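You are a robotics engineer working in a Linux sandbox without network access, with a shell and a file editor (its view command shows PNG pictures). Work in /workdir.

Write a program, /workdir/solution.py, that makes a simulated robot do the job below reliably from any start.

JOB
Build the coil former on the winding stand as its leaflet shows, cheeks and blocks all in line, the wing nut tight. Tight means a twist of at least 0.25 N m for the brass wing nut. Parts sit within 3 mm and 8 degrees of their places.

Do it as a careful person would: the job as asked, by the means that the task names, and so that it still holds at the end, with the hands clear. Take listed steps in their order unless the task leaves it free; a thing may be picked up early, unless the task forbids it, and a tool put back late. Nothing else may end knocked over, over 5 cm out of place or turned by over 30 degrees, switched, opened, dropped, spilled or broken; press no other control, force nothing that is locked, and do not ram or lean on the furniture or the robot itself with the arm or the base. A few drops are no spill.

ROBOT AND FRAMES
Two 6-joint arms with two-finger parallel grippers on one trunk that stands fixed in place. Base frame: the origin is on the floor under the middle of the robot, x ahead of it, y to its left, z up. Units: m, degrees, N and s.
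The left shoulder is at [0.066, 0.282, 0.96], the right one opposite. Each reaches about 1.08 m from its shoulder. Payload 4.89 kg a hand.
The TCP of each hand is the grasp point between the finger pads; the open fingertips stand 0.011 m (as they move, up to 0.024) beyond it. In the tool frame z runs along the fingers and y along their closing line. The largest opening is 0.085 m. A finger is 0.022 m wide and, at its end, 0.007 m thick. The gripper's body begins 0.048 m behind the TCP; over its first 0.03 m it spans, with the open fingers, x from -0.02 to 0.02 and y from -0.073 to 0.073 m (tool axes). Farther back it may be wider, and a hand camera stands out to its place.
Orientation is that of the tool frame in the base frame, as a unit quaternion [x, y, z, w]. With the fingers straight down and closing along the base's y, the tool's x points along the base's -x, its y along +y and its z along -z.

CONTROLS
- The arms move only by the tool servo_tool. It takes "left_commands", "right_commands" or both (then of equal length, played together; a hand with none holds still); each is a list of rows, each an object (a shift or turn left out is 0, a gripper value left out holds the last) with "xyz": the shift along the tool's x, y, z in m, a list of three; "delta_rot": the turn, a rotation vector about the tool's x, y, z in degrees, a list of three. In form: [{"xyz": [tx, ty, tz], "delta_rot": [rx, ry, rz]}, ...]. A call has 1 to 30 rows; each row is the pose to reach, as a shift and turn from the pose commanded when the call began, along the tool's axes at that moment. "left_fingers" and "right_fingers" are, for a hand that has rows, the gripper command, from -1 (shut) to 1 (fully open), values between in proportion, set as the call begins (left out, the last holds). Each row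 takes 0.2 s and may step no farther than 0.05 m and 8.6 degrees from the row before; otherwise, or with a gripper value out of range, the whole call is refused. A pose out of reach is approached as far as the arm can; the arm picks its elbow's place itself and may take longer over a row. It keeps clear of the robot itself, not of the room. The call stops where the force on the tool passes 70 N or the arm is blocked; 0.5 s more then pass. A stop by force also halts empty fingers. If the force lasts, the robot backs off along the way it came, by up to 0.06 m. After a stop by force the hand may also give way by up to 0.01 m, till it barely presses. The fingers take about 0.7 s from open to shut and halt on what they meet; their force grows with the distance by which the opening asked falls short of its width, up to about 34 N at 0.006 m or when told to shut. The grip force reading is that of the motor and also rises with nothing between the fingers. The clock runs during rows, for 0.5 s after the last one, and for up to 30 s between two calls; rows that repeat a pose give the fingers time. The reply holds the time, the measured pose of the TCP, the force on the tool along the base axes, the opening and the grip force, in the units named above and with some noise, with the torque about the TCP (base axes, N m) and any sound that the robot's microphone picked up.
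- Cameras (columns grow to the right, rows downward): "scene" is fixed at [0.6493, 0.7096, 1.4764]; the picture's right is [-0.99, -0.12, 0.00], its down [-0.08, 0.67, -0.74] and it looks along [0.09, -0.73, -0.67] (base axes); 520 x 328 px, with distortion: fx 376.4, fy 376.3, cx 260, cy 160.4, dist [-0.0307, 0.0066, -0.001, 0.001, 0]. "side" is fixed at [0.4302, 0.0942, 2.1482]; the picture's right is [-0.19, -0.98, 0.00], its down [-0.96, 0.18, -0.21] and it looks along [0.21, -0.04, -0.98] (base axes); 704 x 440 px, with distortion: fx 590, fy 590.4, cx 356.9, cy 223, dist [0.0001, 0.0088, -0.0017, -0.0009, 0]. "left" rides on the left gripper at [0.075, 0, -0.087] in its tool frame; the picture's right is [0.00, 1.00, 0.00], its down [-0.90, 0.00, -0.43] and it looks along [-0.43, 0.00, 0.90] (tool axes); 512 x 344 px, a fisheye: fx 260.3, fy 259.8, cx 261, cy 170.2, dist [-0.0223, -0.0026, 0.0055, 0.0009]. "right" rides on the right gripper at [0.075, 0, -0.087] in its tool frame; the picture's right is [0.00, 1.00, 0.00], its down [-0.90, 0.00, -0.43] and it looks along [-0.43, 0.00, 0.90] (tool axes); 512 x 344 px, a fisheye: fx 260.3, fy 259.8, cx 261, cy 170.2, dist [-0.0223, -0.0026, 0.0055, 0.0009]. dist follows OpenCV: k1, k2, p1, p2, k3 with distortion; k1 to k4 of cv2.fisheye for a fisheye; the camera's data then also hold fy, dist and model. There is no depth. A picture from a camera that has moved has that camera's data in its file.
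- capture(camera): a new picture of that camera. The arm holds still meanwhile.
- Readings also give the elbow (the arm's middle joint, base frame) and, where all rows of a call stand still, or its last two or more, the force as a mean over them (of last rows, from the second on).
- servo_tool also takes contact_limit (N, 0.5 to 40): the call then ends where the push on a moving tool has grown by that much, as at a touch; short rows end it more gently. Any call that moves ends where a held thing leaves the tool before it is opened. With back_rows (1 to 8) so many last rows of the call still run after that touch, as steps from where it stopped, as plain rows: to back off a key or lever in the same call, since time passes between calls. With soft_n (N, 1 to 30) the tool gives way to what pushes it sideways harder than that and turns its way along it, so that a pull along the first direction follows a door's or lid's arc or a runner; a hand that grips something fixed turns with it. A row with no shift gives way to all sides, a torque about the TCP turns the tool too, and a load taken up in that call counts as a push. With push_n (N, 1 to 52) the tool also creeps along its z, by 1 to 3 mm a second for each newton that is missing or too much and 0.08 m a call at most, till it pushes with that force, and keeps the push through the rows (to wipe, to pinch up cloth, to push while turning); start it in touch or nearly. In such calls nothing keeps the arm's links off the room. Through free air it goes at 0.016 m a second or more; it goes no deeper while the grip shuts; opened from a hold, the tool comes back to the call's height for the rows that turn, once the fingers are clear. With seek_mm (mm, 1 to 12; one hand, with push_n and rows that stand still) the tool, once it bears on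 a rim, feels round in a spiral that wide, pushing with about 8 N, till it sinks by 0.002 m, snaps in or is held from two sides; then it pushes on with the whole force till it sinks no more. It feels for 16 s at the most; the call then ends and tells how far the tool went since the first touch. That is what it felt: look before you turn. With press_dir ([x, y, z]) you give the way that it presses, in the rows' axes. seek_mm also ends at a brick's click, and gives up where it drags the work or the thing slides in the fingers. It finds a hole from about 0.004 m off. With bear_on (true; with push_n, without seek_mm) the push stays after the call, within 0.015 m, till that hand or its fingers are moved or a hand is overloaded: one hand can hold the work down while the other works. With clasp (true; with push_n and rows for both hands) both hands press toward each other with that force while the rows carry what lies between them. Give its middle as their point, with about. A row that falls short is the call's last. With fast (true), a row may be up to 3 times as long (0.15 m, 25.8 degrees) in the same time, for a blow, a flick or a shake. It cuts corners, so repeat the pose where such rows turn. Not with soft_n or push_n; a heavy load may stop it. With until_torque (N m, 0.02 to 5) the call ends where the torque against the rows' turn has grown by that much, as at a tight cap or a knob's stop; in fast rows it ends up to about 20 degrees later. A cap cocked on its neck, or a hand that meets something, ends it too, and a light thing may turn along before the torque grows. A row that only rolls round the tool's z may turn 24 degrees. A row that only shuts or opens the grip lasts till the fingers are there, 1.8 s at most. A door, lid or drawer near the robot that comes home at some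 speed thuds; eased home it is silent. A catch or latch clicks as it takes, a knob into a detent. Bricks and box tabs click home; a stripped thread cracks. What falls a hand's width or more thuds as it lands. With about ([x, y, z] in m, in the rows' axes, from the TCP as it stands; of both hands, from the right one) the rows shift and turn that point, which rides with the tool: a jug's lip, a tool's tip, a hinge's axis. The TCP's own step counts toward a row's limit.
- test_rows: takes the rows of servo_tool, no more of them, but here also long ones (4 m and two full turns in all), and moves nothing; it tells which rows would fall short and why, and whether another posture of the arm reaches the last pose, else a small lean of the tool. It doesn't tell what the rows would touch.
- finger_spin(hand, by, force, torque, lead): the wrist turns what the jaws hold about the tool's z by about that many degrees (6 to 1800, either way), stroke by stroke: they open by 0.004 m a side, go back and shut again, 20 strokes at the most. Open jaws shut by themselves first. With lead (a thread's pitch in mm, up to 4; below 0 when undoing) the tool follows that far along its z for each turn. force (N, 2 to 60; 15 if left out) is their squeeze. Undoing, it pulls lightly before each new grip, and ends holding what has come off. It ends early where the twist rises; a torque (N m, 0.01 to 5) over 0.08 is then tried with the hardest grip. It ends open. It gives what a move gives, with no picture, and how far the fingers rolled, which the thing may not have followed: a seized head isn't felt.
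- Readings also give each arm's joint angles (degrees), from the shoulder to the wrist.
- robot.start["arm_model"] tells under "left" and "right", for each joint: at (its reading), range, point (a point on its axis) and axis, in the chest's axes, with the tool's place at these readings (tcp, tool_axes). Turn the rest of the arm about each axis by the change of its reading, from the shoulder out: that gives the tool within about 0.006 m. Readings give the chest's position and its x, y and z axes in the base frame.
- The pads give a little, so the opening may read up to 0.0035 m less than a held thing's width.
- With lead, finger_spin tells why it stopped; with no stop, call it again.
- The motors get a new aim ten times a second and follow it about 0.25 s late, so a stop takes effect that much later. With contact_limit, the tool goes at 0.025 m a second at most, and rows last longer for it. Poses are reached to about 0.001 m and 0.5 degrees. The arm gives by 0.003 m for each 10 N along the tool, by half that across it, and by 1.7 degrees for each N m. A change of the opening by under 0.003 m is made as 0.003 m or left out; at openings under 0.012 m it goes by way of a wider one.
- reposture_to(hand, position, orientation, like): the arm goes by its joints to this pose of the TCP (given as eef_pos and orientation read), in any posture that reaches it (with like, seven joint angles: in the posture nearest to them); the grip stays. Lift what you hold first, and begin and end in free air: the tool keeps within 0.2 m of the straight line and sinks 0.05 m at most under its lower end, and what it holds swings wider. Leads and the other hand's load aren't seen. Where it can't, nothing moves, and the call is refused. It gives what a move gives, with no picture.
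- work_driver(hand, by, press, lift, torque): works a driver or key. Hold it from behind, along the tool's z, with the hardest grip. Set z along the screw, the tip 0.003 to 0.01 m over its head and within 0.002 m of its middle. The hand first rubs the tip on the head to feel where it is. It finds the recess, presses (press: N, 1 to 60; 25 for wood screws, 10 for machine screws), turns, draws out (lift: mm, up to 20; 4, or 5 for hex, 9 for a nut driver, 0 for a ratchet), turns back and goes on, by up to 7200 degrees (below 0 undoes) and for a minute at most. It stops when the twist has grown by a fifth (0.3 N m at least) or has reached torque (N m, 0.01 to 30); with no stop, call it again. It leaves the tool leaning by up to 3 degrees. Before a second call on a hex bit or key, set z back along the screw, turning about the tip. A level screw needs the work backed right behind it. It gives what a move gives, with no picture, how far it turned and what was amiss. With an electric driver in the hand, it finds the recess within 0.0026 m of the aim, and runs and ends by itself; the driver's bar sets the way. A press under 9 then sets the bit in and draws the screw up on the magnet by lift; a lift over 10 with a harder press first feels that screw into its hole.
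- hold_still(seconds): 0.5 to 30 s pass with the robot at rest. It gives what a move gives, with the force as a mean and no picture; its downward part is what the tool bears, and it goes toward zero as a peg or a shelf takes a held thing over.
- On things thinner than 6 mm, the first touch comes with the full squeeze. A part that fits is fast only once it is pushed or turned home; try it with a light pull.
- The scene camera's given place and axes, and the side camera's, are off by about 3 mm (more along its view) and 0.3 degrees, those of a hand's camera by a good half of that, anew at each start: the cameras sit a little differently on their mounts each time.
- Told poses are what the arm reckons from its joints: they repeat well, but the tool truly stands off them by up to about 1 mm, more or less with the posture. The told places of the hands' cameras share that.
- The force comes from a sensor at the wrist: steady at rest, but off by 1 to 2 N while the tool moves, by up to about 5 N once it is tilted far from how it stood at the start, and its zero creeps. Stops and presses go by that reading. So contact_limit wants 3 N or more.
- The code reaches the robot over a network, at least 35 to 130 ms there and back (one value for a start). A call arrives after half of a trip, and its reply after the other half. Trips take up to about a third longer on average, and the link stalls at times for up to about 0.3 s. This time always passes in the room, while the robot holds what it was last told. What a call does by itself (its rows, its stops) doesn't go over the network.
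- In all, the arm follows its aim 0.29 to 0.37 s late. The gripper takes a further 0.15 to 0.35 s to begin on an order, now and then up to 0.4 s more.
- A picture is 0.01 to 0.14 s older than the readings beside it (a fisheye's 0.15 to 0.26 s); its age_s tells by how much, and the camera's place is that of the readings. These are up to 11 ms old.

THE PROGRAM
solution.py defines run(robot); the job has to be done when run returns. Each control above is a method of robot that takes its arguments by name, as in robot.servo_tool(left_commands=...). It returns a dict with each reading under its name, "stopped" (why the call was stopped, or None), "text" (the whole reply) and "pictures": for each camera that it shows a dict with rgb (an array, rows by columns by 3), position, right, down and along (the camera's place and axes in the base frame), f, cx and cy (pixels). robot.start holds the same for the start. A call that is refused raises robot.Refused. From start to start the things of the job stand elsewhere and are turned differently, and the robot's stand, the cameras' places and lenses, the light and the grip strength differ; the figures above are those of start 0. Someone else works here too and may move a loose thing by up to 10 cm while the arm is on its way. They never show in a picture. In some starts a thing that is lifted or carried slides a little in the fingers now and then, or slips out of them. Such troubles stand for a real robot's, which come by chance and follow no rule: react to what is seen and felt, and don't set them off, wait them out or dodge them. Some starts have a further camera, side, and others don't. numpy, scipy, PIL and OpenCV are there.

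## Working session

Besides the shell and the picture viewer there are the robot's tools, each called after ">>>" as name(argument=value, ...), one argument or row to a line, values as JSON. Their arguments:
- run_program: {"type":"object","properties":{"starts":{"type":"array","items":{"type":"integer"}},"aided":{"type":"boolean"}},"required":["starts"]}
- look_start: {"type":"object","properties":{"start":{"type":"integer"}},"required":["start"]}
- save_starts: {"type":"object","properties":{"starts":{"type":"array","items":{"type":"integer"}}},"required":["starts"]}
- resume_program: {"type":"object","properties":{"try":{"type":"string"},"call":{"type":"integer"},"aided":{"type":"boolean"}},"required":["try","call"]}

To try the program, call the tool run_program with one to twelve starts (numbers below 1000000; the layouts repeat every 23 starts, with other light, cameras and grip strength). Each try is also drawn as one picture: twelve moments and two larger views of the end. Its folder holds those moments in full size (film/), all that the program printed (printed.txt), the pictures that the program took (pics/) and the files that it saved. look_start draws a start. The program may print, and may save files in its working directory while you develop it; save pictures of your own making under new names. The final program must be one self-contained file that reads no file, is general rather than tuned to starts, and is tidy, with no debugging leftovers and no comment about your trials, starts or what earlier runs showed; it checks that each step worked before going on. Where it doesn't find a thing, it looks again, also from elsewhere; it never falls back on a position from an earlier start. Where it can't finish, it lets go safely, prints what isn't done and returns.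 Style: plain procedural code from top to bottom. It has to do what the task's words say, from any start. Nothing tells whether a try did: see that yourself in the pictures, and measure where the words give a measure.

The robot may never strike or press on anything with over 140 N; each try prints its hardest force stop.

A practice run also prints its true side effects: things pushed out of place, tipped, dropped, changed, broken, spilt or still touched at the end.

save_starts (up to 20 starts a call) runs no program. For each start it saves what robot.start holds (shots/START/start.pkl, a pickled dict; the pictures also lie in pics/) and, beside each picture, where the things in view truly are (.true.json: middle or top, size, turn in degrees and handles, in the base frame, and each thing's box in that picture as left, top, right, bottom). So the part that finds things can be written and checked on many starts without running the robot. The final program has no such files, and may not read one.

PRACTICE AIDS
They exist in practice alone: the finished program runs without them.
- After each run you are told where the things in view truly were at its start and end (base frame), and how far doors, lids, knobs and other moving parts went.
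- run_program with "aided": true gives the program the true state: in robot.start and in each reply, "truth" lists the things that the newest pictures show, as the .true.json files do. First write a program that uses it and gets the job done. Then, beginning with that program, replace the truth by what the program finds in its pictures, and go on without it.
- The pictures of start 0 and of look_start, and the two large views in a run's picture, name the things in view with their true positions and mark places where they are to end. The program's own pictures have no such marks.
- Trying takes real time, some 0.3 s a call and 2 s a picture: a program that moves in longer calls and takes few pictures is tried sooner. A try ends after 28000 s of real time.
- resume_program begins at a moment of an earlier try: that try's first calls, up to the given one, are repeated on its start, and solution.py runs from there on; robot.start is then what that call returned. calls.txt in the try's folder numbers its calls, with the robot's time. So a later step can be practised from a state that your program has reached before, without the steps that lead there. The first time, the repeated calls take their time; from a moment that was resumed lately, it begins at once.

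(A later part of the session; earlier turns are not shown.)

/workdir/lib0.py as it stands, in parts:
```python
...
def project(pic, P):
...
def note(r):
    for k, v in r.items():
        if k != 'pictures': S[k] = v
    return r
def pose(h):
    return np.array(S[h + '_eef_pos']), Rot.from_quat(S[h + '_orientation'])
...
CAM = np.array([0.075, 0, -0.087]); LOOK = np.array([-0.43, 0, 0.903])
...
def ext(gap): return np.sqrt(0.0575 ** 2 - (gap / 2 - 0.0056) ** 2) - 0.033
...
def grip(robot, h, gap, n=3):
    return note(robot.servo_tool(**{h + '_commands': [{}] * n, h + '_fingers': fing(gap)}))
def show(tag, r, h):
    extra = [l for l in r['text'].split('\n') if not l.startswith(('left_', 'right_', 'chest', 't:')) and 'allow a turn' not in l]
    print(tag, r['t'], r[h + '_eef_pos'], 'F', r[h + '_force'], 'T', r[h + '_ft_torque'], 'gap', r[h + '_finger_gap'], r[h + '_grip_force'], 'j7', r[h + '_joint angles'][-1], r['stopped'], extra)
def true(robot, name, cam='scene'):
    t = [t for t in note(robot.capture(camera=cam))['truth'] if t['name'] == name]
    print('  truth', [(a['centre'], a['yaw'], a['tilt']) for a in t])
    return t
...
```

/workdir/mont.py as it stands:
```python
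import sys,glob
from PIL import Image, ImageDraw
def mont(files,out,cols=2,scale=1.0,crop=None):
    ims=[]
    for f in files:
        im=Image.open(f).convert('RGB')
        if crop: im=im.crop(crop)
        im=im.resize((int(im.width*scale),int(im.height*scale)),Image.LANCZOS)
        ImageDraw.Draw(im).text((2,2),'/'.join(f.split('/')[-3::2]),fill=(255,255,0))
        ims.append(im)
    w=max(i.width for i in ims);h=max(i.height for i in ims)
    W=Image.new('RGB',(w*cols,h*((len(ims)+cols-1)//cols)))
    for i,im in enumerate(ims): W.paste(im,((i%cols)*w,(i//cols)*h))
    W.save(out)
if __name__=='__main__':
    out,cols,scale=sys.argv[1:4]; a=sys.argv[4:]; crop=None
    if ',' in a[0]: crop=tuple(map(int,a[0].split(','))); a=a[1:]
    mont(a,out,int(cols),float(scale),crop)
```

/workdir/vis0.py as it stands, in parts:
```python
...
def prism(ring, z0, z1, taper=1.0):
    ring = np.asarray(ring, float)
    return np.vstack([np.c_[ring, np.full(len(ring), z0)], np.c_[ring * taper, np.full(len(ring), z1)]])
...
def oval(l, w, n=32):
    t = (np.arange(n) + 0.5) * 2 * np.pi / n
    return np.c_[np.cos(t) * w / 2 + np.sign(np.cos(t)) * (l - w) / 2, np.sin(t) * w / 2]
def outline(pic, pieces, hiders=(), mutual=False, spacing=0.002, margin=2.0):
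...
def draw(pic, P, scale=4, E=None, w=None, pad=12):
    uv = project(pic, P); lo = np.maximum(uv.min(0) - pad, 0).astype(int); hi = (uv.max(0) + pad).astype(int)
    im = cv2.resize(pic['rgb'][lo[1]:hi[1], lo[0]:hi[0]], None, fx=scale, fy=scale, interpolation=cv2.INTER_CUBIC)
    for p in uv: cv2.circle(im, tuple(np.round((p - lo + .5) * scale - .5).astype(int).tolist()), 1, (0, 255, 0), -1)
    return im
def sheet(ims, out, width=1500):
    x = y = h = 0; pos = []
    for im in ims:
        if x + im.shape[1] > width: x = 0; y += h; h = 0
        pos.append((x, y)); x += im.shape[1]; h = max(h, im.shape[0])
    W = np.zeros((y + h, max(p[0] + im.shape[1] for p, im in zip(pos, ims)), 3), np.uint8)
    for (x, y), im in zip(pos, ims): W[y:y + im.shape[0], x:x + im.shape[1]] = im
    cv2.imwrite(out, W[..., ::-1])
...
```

>>> resume_program(
  try="runs/005_start0",
  call=33,
  aided=true,
)

```text
start 0: the program ran to its end; ended at 226 s after 10 calls; force stops 0; side effects: none; picture: runs/006_start0/film.png
truly, at the start (base frame, m): large former cheek middle [0.828, 0.29, 0.75], turned 1.0 degrees; large former block middle [0.769, -0.127, 0.736], turned 180.0 degrees; large former cheek middle [0.673, 0.173, 0.75], turned 3.0 degrees; medium former block middle [0.697, 0.002, 0.736], turned 42.0 degrees; medium former cheek middle [0.669, 0.283, 0.75], turned 5.0 degrees; small former block middle [0.94, -0.088, 0.736], turned -147.0 degrees; small former cheek middle [0.833, 0.18, 0.75], turned 7.0 degrees; steel clamp collar middle [0.695, -0.225, 0.735], turned -35.0 degrees; brass wing nut middle [0.81, -0.296, 0.742], turned -75.0 degrees; blue bearing carton middle [0.73, -0.47, 0.738], turned -82.0 degrees
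truly, at the end (base frame, m): large former cheek middle [0.828, 0.29, 0.75], turned 1.0 degrees; large former block middle [0.769, -0.127, 0.736], turned 180.0 degrees; large former cheek middle [0.673, 0.173, 0.75], turned 3.0 degrees; medium former block middle [0.697, 0.002, 0.736], turned 42.0 degrees; medium former cheek middle [0.669, 0.283, 0.75], turned 5.0 degrees; small former block middle [0.94, -0.088, 0.736], turned -147.0 degrees; small former cheek middle [0.833, 0.18, 0.75], turned 7.0 degrees; steel clamp collar middle [0.695, -0.225, 0.735], turned -35.0 degrees; brass wing nut middle [0.85, 0.01, 0.871], turned 15.0 degrees; ribbed parts board middle [0.751, 0.231, 0.739], turned -87.0 degrees; coil former leaflet middle [1.133, 0.092, 0.863], turned -93.0 degrees; white wire spool middle [1.15, -0.28, 0.763], turned -90.0 degrees
truly, parts that move: brown spares mailer left inner wall turns from 90 (shut) to 0 (open) degrees: -0 at the start, -0 to -0 on the way, -0 at the end; brown spares mailer left wall top turns from 90 (shut) to 0 (open) degrees: -0 at the start, -0 to -0 on the way, -0 at the end; brown spares mailer left outer wall turns from 90 (shut) to 0 (open) degrees: -0 at the start, -0 to -0 on the way, -0 at the end; brown spares mailer left back ear turns from 90 (shut) to 0 (open) degrees: 0 at the start, 0 to 0 on the way, 0 at the end; brown spares mailer left front ear turns from 90 (shut) to 0 (open) degrees: -0 at the start, -0 to -0 on the way, -0 at the end
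touch 43.5 [0.8501, 0.0094, 0.8843] F [-1.4, -1.3, -0.2] T [0.03, 0.03, 0.01] gap 0.0231 33.6 j7 -70.0 stopped in row 14 (right hand): the force on the tool changed by as much as was asked; the commanded pose now lies on the row's line, as far along as the tool got ["stopped in row 14 (right hand): the force on the tool changed by as much as was asked; the commanded pose now lies on the row's line, as far along as the tool got"]
  truth [([0.85, 0.01, 0.872], -91.0, 0)]
spin 63.5 [0.85, 0.0088, 0.883] F [-0.1, 0.0, 0.0] T [-0.01, 0.0, 0.0] gap 0.0347 0.0 j7 110.4 None ['fingers rolled: 360.0', 'strokes: 3']
  truth [([0.85, 0.01, 0.871], 57.0, 0)]
spin 113.4 [0.8501, 0.0097, 0.8819] F [0.1, -0.4, -0.3] T [0.08, 0.01, -0.01] gap 0.0347 0.1 j7 111.0 None ['fingers rolled: 720.0', 'strokes: 5']
  truth [([0.85, 0.01, 0.871], 55.0, 0)]
spin 163.3 [0.8487, 0.0085, 0.8802] F [-0.2, 0.3, 0.2] T [-0.04, -0.03, 0.0] gap 0.0347 0.0 j7 110.8 None ['fingers rolled: 720.0', 'strokes: 5']
  truth [([0.85, 0.01, 0.871], 55.0, 0)]
spin 225.7 [0.8504, 0.0098, 0.8784] F [-0.5, -0.4, -0.2] T [0.04, -0.08, -0.01] gap 0.0347 0.1 j7 151.2 None ['fingers rolled: 940.0', 'strokes: 6']
  truth [([0.85, 0.01, 0.871], 15.0, 0)]
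```

```bash
cd /workdir; python3 mont.py v/m.png 4 1.5 131,120,391,344 runs/005_start0/pics/{007,011,016,022,024,026,030,036}_right.png; python3 mont.py v/m2.png 6 3 220,140,300,230 runs/005_start0/pics/038_left.png $(ls runs/006_start0/pics/*_left.png | tail -5)
```

```text
(no output)
```

View /workdir/v/m.png

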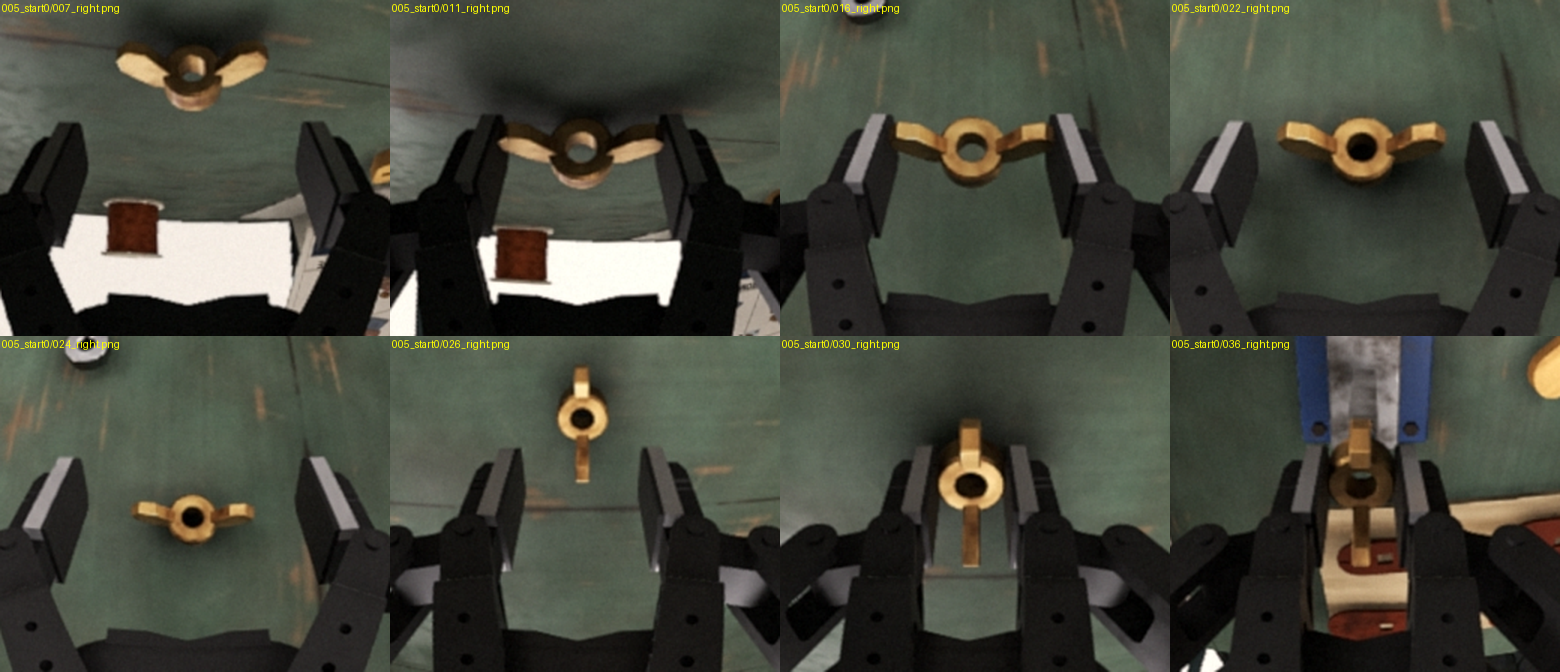

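View /workdir/v/m2.png

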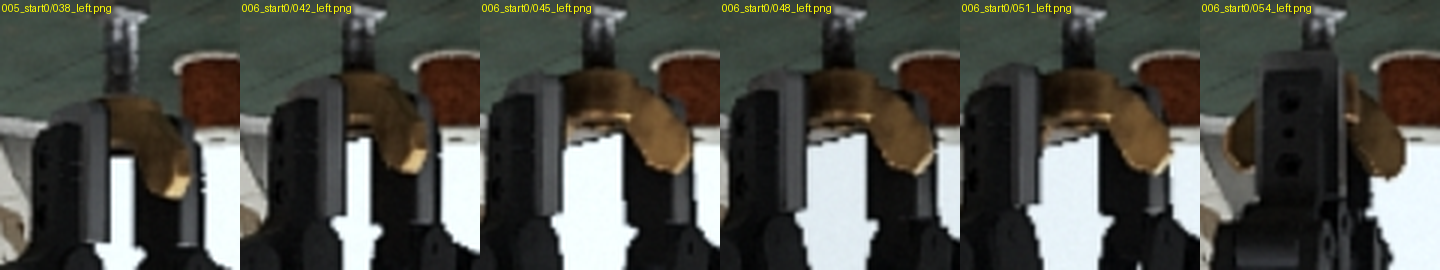

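```bash
cd /workdir; cat > e4.py <<'E'
def roll(robot, h, deg, dz=0, step=20, **kw):
    n = int(np.ceil(abs(deg) / step))
    return note(robot.servo_tool(**{h + '_commands': [{'xyz': [0, 0, dz * i / n], 'delta_rot': [0, 0, deg * i / n]} for i in range(1, n + 1)]}, **kw))
def run(robot):
    note(robot.start); h = 'right'; N = 'brass wing nut'
    p, R = pose(h)
    for i in range(9):
        r = note(robot.servo_tool(right_commands=[{'xyz': [0, 0, 0.001 if i else 0.003]}] * 3))
        show('step', r, h)
        if r['right_force'][2] > 6: break
    true(robot, N, 'left')
    show('open', grip(robot, h, 0.028), h); true(robot, N, 'left')
    roll(robot, h, 1, -0.002)
    for i in range(8):
        show('turn', roll(robot, h, 180, 0.0005), h); true(robot, N, 'left')
        roll(robot, h, -10)
        grip(robot, h, 0.068)
        roll(robot, h, -170 - (40 if i == 0 else 0))
        show('shut', grip(robot, h, 0.028), h)
E
cat lib0.py e4.py > solution.py
```

```text
(no output)
```

>>> resume_program(
  try="runs/005_start0",
  call=33,
  aided=true,
)

```text
start 0: the program ran to its end; ended at 134 s after 60 calls; force stops 0; side effects: cf nut is still touched; picture: runs/007_start0/film.png
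truly, at the start (base frame, m): large former cheek middle [0.828, 0.29, 0.75], turned 1.0 degrees; large former block middle [0.769, -0.127, 0.736], turned 180.0 degrees; large former cheek middle [0.673, 0.173, 0.75], turned 3.0 degrees; medium former block middle [0.697, 0.002, 0.736], turned 42.0 degrees; medium former cheek middle [0.669, 0.283, 0.75], turned 5.0 degrees; small former block middle [0.94, -0.088, 0.736], turned -147.0 degrees; small former cheek middle [0.833, 0.18, 0.75], turned 7.0 degrees; steel clamp collar middle [0.695, -0.225, 0.735], turned -35.0 degrees; brass wing nut middle [0.81, -0.296, 0.742], turned -75.0 degrees; blue bearing carton middle [0.73, -0.47, 0.738], turned -82.0 degrees
truly, at the end (base frame, m): large former cheek middle [0.828, 0.29, 0.75], turned 1.0 degrees; large former block middle [0.769, -0.127, 0.736], turned 180.0 degrees; large former cheek middle [0.673, 0.173, 0.75], turned 3.0 degrees; medium former block middle [0.697, 0.002, 0.736], turned 42.0 degrees; medium former cheek middle [0.669, 0.283, 0.75], turned 5.0 degrees; small former block middle [0.94, -0.088, 0.736], turned -147.0 degrees; small former cheek middle [0.833, 0.18, 0.75], turned 7.0 degrees; steel clamp collar middle [0.695, -0.225, 0.735], turned -35.0 degrees; brass wing nut middle [0.85, 0.01, 0.866], turned -9.0 degrees; ribbed parts board middle [0.751, 0.231, 0.739], turned -87.0 degrees; coil former leaflet middle [1.133, 0.092, 0.863], turned -93.0 degrees; white wire spool middle [1.15, -0.28, 0.763], turned -90.0 degrees
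one []
step 49.3 [0.8499, 0.0095, 0.8844] F [-3.9, -1.8, 4.8] T [-0.05, 0.13, 0.01] gap 0.0231 34.0 j7 -70.1 None []
step 50.6 [0.8499, 0.0095, 0.8844] F [-3.6, -1.9, 6.2] T [-0.06, 0.18, 0.01] gap 0.0231 33.4 j7 -70.1 None []
  truth [([0.85, 0.01, 0.872], -90.0, 0)]
open 52.7 [0.8498, 0.0095, 0.8845] F [0.0, 0.0, -0.1] T [0.0, 0.0, 0.01] gap 0.0286 0.1 j7 -70.1 None []
  truth [([0.85, 0.01, 0.872], -90.0, 0)]
turn 56.2 [0.8504, 0.0092, 0.8818] F [-0.4, -0.1, -0.6] T [-0.04, -0.01, 0.05] gap 0.0286 1.0 j7 111.2 None []
  truth [([0.85, 0.01, 0.871], 132.0, 0)]
shut 64.0 [0.8504, 0.0093, 0.8815] F [-0.1, -0.3, -0.7] T [0.05, -0.02, -0.01] gap 0.0286 0.1 j7 -108.9 None []
turn 66.5 [0.8507, 0.0094, 0.8813] F [-0.1, -0.6, -1.1] T [0.06, 0.01, 0.03] gap 0.0286 1.2 j7 71.1 None []
  truth [([0.85, 0.01, 0.871], -8.0, 0)]
shut 74.1 [0.8506, 0.0092, 0.8812] F [-0.6, -0.7, -0.4] T [0.0, -0.05, 0.0] gap 0.0286 0.1 j7 -109.2 None []
turn 76.6 [0.8506, 0.0091, 0.8807] F [-0.6, -1.5, -0.2] T [0.02, 0.02, 0.03] gap 0.0286 0.3 j7 71.1 None []
  truth [([0.85, 0.01, 0.87], 172.0, 0)]
shut 84.2 [0.8507, 0.0095, 0.8804] F [-0.1, -0.5, 0.0] T [-0.03, 0.04, 0.01] gap 0.0286 0.4 j7 -109.0 None []
turn 86.8 [0.8509, 0.0095, 0.88] F [-0.5, -1.2, -0.9] T [0.09, -0.05, 0.02] gap 0.0286 0.9 j7 71.2 None []
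  truth [([0.85, 0.01, 0.869], -8.0, 0)]
shut 94.1 [0.8505, 0.0095, 0.8802] F [-0.3, -0.6, -0.6] T [-0.01, 0.0, 0.01] gap 0.0286 0.1 j7 -109.0 None []
turn 96.6 [0.8507, 0.0093, 0.8797] F [-0.1, -1.0, -0.3] T [0.06, 0.0, 0.04] gap 0.0289 1.0 j7 71.1 None []
  truth [([0.85, 0.01, 0.868], 172.0, 0)]
shut 104.1 [0.8502, 0.0095, 0.8795] F [-0.4, -0.6, -0.6] T [-0.02, -0.04, 0.02] gap 0.0286 0.3 j7 -108.9 None []
turn 106.6 [0.8505, 0.0095, 0.8791] F [0.6, -0.2, -0.1] T [-0.01, 0.01, 0.04] gap 0.0286 1.0 j7 71.2 None []
  truth [([0.85, 0.01, 0.868], -8.0, 0)]
shut 113.9 [0.8505, 0.0093, 0.8793] F [0.1, 0.0, -0.3] T [0.01, 0.01, 0.01] gap 0.0286 0.3 j7 -109.0 None []
turn 116.5 [0.8508, 0.0094, 0.8789] F [0.0, -0.7, -0.4] T [-0.01, -0.04, 0.03] gap 0.0286 0.7 j7 71.1 None []
  truth [([0.85, 0.01, 0.867], 172.0, 0)]
shut 123.8 [0.8505, 0.0094, 0.8786] F [-0.4, -1.0, -0.3] T [0.06, 0.01, 0.02] gap 0.0286 0.6 j7 -109.0 None []
turn 126.3 [0.8508, 0.0094, 0.8781] F [0.0, -1.3, -1.0] T [-0.01, -0.02, 0.03] gap 0.0286 0.7 j7 71.3 None []
  truth [([0.85, 0.01, 0.866], -8.0, 0)]
shut 133.5 [0.8504, 0.0096, 0.878] F [-0.7, -0.8, 0.0] T [0.0, -0.07, 0.02] gap 0.0286 0.4 j7 -108.8 None []
```

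>>> save_starts(
  starts=[123,224,325,426,527,628,729,830,931,1032,1133,1234,1335,1436,1537,1638,1739,1840,1941,2042],
)

```text
shots/123: start.pkl, pics/000_scene.true.json, pics/000_right.true.json, pics/000_left.true.json, pics/000_side.true.json
shots/224: start.pkl, pics/000_scene.true.json, pics/000_right.true.json, pics/000_left.true.json, pics/000_side.true.json
shots/325: start.pkl, pics/000_scene.true.json, pics/000_right.true.json, pics/000_left.true.json, pics/000_side.true.json
shots/426: start.pkl, pics/000_scene.true.json, pics/000_right.true.json, pics/000_left.true.json, pics/000_side.true.json
shots/527: start.pkl, pics/000_scene.true.json, pics/000_right.true.json, pics/000_left.true.json, pics/000_side.true.json
shots/628: start.pkl, pics/000_scene.true.json, pics/000_right.true.json, pics/000_left.true.json, pics/000_side.true.json
shots/729: start.pkl, pics/000_scene.true.json, pics/000_right.true.json, pics/000_left.true.json, pics/000_side.true.json
shots/830: start.pkl, pics/000_scene.true.json, pics/000_right.true.json, pics/000_left.true.json, pics/000_side.true.json
shots/931: start.pkl, pics/000_scene.true.json, pics/000_right.true.json, pics/000_left.true.json, pics/000_side.true.json
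shots/1032: start.pkl, pics/000_scene.true.json, pics/000_right.true.json, pics/000_left.true.json, pics/000_side.true.json
shots/1133: start.pkl, pics/000_scene.true.json, pics/000_right.true.json, pics/000_left.true.json, pics/000_side.true.json
shots/1234: start.pkl, pics/000_scene.true.json, pics/000_right.true.json, pics/000_left.true.json, pics/000_side.true.json
shots/1335: start.pkl, pics/000_scene.true.json, pics/000_right.true.json, pics/000_left.true.json, pics/000_side.true.json
shots/1436: start.pkl, pics/000_scene.true.json, pics/000_right.true.json, pics/000_left.true.json, pics/000_side.true.json
shots/1537: start.pkl, pics/000_scene.true.json, pics/000_right.true.json, pics/000_left.true.json, pics/000_side.true.json
shots/1638: start.pkl, pics/000_scene.true.json, pics/000_right.true.json, pics/000_left.true.json, pics/000_side.true.json
shots/1739: start.pkl, pics/000_scene.true.json, pics/000_right.true.json, pics/000_left.true.json, pics/000_side.true.json
shots/1840: start.pkl, pics/000_scene.true.json, pics/000_right.true.json, pics/000_left.true.json, pics/000_side.true.json
shots/1941: start.pkl, pics/000_scene.true.json, pics/000_right.true.json, pics/000_left.true.json, pics/000_side.true.json
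shots/2042: start.pkl, pics/000_scene.true.json, pics/000_right.true.json, pics/000_left.true.json, pics/000_side.true.json
```

```bash
cd /workdir; cat > t.py <<'E'
from vis0 import *
import glob,json,collections,os
np.set_printoptions(precision=2,suppress=True,linewidth=200)
lay=pickle.load(open('layouts.pkl','rb'))
D=collections.defaultdict(list)
for s in sorted(map(int,os.listdir('shots'))):
    d=pickle.load(open(f'shots/{s}/start.pkl','rb'))
    if s>22:
        t=[t for t in json.load(open(f'shots/{s}/pics/000_scene.true.json'))['things'] if 'nut' in t['name']]
        print(s,s%23,list(d['pictures'])[3:],d['pictures']['left']['f'],d['pictures']['scene']['f'],d['pictures']['scene']['position'],d['left_eef_pos'],t and t[0]['centre'],[t['centre'] for t in lay[s%23][2] if 'nut' in t['name']])
    st,yaw,_=lay[s%23]
    for cam in ('scene','right','left'):
        pic=d['pictures'][cam]; im=cv2.GaussianBlur(pic['rgb'].astype(np.float32),(0,0),0.8)
        def feat(P):
            uv=np.round(project(pic,P)).astype(int); ok=(uv>=0).all(1)&(uv[:,0]<im.shape[1])&(uv[:,1]<(im.shape[0] if cam=='scene' else 204))
            if ok.mean()<.3: return None
            L=np.log(im[uv[ok,1],uv[ok,0]]+6)
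            return np.median(np.c_[L[:,0]-L[:,1],L[:,1]-L[:,2],L.mean(1)],0)
        g=np.mgrid[-.22:.2:.01,-.2:.2:.01].reshape(2,-1).T
        b=feat(np.c_[g+st[:2],np.full(len(g),.73)])
        if b is None: continue
        c='scene' if cam=='scene' else 'hand'
        D['bench',c].append(b)
        for t in json.load(open(f'shots/{s}/pics/000_{cam}.true.json'))['things']:
            k=t['name'].split()[-1]
            if k=='carton': k=t['name']
            o={'nut':[[.019,-.003],[-.019,-.003]],'collar':[[.01,0],[-.01,0],[0,.01],[0,-.01]],'board':[[0,0],[0,.02],[0,-.02]],'spool':[[.02,0],[-.02,0]]}.get(k,[[.018,0],[-.018,0]])
            f=feat(Rot.from_euler('z',t['yaw'],degrees=True).apply(np.c_[o,np.zeros(len(o))])+[*t['centre'][:2],t['foot_top_z'][1]-(.009 if k=='nut' else .008 if k=='board' else 0)])
            if f is not None: D[k,c].append(f-b)
for k in sorted(D):
    if k[0] in('wall','leaflet'): continue
    q=np.percentile(D[k],[2,15,50,85,98],axis=0).T; print(k,len(D[k]),'RG',q[0],'GB',q[1],'L',q[2])
E
python3 t.py
```

```text
123 8 ['side'] 260.3 420.0 [ 0.56 -0.65  1.59] [0.4941, 0.2633, 1.1115] [0.651, -0.125, 0.742] [[0.651, -0.125, 0.742]]
224 17 ['side'] 260.3 434.3 [ 0.47 -0.85  1.82] [0.6422, 0.2942, 1.0949] [0.726, -0.156, 0.742] [[0.726, -0.156, 0.742]]
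325 3 ['side'] 260.3 383.3 [ 1.13 -0.54  1.47] [0.531, 0.29, 1.1196] [0.82, 0.247, 0.742] [[0.82, 0.247, 0.742]]
426 12 ['side'] 260.3 359.7 [0.62 0.52 1.7 ] [0.6046, 0.3667, 1.1224] [0.807, -0.368, 0.742] [[0.807, -0.368, 0.742]]
527 21 ['side'] 260.3 362.5 [ 0.34 -0.68  1.39] [0.4807, 0.2883, 1.1036] [0.708, -0.196, 0.742] [[0.708, -0.196, 0.742]]
628 7 ['side'] 260.3 396.6 [0.47 0.79 1.45] [0.497, 0.4202, 1.0659] [0.75, -0.133, 0.742] [[0.75, -0.133, 0.742]]
729 16 ['side'] 260.3 317.1 [ 0.62 -0.71  1.65] [0.5114, 0.2297, 1.1342] [0.731, -0.293, 0.742] [[0.731, -0.294, 0.742]]
830 2 ['side'] 260.3 373.7 [0.61 0.78 1.41] [0.5518, 0.3923, 1.0703] [0.8, -0.281, 0.742] [[0.8, -0.281, 0.742]]
931 11 ['side'] 260.3 369.0 [0.51 0.74 1.44] [0.5271, 0.3666, 1.1274] [1.025, -0.21, 0.742] [[1.025, -0.21, 0.742]]
1032 20 ['side'] 260.3 434.3 [ 1.52 -0.37  1.68] [0.6123, 0.2871, 1.1207] [0.926, 0.036, 0.742] [[0.926, 0.036, 0.742]]
1133 6 ['side'] 260.3 434.3 [ 1.19 -0.71  1.9 ] [0.6941, 0.3835, 1.0546] [0.658, -0.258, 0.742] [[0.658, -0.258, 0.742]]
1234 15 ['side'] 260.3 371.3 [0.67 0.78 1.43] [0.4609, 0.3181, 1.1126] [0.828, -0.267, 0.742] [[0.828, -0.266, 0.742]]
1335 1 ['side'] 260.3 353.9 [0.54 0.62 1.56] [0.5919, 0.3397, 1.1504] [0.891, -0.323, 0.742] [[0.891, -0.323, 0.742]]
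1436 10 ['side'] 260.3 382.5 [0.52 0.62 1.53] [0.5264, 0.2814, 1.1066] [0.894, -0.145, 0.742] [[0.894, -0.145, 0.742]]
1537 19 ['side'] 260.3 367.4 [ 0.62 -0.68  1.48] [0.5366, 0.3394, 1.1435] [0.828, -0.289, 0.742] [[0.828, -0.289, 0.742]]
1638 5 ['side'] 260.3 433.1 [0.58 0.65 1.58] [0.5523, 0.3787, 1.0443] [0.834, -0.232, 0.742] [[0.834, -0.232, 0.742]]
1739 14 ['side'] 260.3 353.0 [ 0.56 -0.56  1.64] [0.6383, 0.3317, 1.1116] [0.817, -0.174, 0.742] [[0.817, -0.174, 0.742]]
1840 0 ['side'] 260.3 343.6 [ 0.88 -0.5   1.66] [0.6549, 0.3347, 1.0465] [0.81, -0.296, 0.742] [[0.81, -0.296, 0.742]]
1941 9 ['side'] 260.3 340.9 [ 0.61 -0.52  1.66] [0.5882, 0.3232, 1.143] [0.77, -0.245, 0.742] [[0.77, -0.245, 0.742]]
2042 18 ['side'] 260.3 379.9 [ 0.38 -0.67  1.53] [0.5418, 0.2611, 1.0823] [0.717, -0.185, 0.742] [[0.717, -0.185, 0.742]]
('bench', 'hand') 59 RG [-0.19 -0.15 -0.11 -0.07 -0.02] GB [0.12 0.15 0.19 0.24 0.28] L [4.02 4.17 4.55 4.84 5.1 ]
('bench', 'scene') 43 RG [-0.2  -0.16 -0.11 -0.07 -0.03] GB [0.09 0.12 0.18 0.22 0.25] L [3.76 3.9  4.13 4.3  4.46]
('block', 'hand') 101 RG [0.07 0.14 0.23 0.33 0.39] GB [0.06 0.15 0.26 0.4  0.44] L [0.35 0.54 0.67 0.82 0.88]
('block', 'scene') 129 RG [0.25 0.29 0.35 0.41 0.45] GB [0.28 0.35 0.41 0.44 0.46] L [0.27 0.75 0.82 0.91 1.03]
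('blue bearing carton', 'hand') 3 RG [-0.33 -0.29 -0.16 -0.15 -0.15] GB [-0.8  -0.74 -0.57 -0.54 -0.53] L [0.22 0.23 0.25 0.25 0.25]
('blue bearing carton', 'scene') 2 RG [-0.24 -0.23 -0.19 -0.15 -0.14] GB [-0.63 -0.61 -0.55 -0.49 -0.47] L [0.15 0.2  0.33 0.46 0.51]
('board', 'hand') 22 RG [0.14 0.17 0.2  0.26 0.28] GB [-0.08 -0.04  0.04  0.11  0.12] L [0.44 0.58 0.67 0.74 0.76]
('board', 'scene') 16 RG [0.2  0.23 0.26 0.28 0.3 ] GB [0.05 0.09 0.11 0.12 0.13] L [0.65 0.67 0.74 0.81 0.92]
('cheek', 'hand') 135 RG [0.73 0.79 0.85 0.91 0.97] GB [0.02 0.05 0.08 0.15 0.21] L [-0.72 -0.65 -0.56 -0.46 -0.32]
('cheek', 'scene') 172 RG [0.69 0.78 0.85 0.9  0.94] GB [0.06 0.12 0.18 0.25 0.29] L [-0.76 -0.67 -0.57 -0.48 -0.36]
('collar', 'hand') 34 RG [0.07 0.09 0.11 0.14 0.15] GB [-0.23 -0.2  -0.16 -0.12 -0.1 ] L [-0.09  0.16  0.49  0.77  1.17]
('collar', 'scene') 43 RG [0.01 0.07 0.1  0.12 0.14] GB [-0.2  -0.16 -0.14 -0.11 -0.06] L [-0.35  0.06  0.44  0.99  1.32]
('nut', 'hand') 34 RG [0.1  0.16 0.27 0.35 0.39] GB [-0.06  0.09  0.2   0.29  0.33] L [0.03 0.16 0.42 0.6  0.7 ]
('nut', 'scene') 43 RG [0.12 0.25 0.32 0.36 0.37] GB [0.13 0.16 0.24 0.28 0.32] L [-0.12  0.04  0.38  0.59  0.82]
('spool', 'scene') 1 RG [0.11 0.11 0.11 0.11 0.11] GB [-0.14 -0.14 -0.14 -0.14 -0.14] L [1.13 1.13 1.13 1.13 1.13]
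```

```bash
cd /workdir; cat > t.py <<'E'
from vis0 import *
def slab(w, yz): return np.array([[x,y,z] for x in(-w/2,w/2) for y,z in yz])
def box(x,y,z): return np.array([[a,b,c] for a in x for b in y for c in z])
def pieces(gap):
    g,e=gap/2,ext(gap)
    f=[box((-.011,.011),(g,g+.0075),(e-.0375,e)),
       slab(.015,[(g+.007,e-.004),(g+.007,e-.04),(g+.018,e-.04),(g+.013,e-.008)]),
       slab(.027,[(g+.002,e-.037),(g+.018,e-.037),(g+.033,e-.05),(g+.028,e-.058),(g+.002,e-.05)]),
       slab(.039,[(g+.002,e-.040),(g+.013,e-.040),(g+.014,e-.048),(.02,-.08),(.007,-.075)]),
       slab(.02,[(g+.022,e-.048),(g+.033,e-.05),(.073,-.088),(.06,-.095)])]
    cam=Rot.from_euler('y',-25.4,degrees=True).apply(box((-.021,.021),(-.021,.021),(-.03,0)))+CAM
    return f+[v*[1,-1,1] for v in f]+[prism(oval(.078,.078),-.142,-.065),cam,prism(oval(.085,.085),-.19,-.142),prism(oval(.09,.09),-.30,-.19)]
ims=[]
for s,cam,h in((4,'scene','left'),(7,'scene','left'),(0,'scene','left'),(12,'side','left'),(13,'scene','left')):
    d=pickle.load(open(f'shots/{s}/start.pkl','rb')); pic=dict(d['pictures'][cam]); pic['rgb']=(255*(pic['rgb']/255)**.5).astype(np.uint8)
    R=Rot.from_quat(d[h+'_orientation']); ps=[R.apply(v)+d[h+'_eef_pos'] for v in pieces(.085)]
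    ims.append(draw(pic,np.vstack([outline(pic,[v],spacing=.004)[0] for v in ps]),3,pad=15))
sh=pickle.load(open('runs/004_start0/shots.pkl','rb'))
import json
for f,gap in(('024',.072),('016',.0537),('030',.0231)):
    pic=json.load(open(f'runs/005_start0/pics/{f}_right.json')); pic['rgb']=cv2.imread(f'runs/005_start0/pics/{f}_right.png')[...,::-1].copy()
    pic.update(position=CAM,right=[0,1,0],down=[-.903,0,-.43],along=LOOK)
    ims.append(draw(pic,np.vstack([outline(pic,[v],spacing=.002)[0] for v in pieces(gap)[:11]]),2,pad=5)[:330,250:750])
sheet(ims,'v/m.png',1560)
E
python3 t.py
```

```text
(no output)
```

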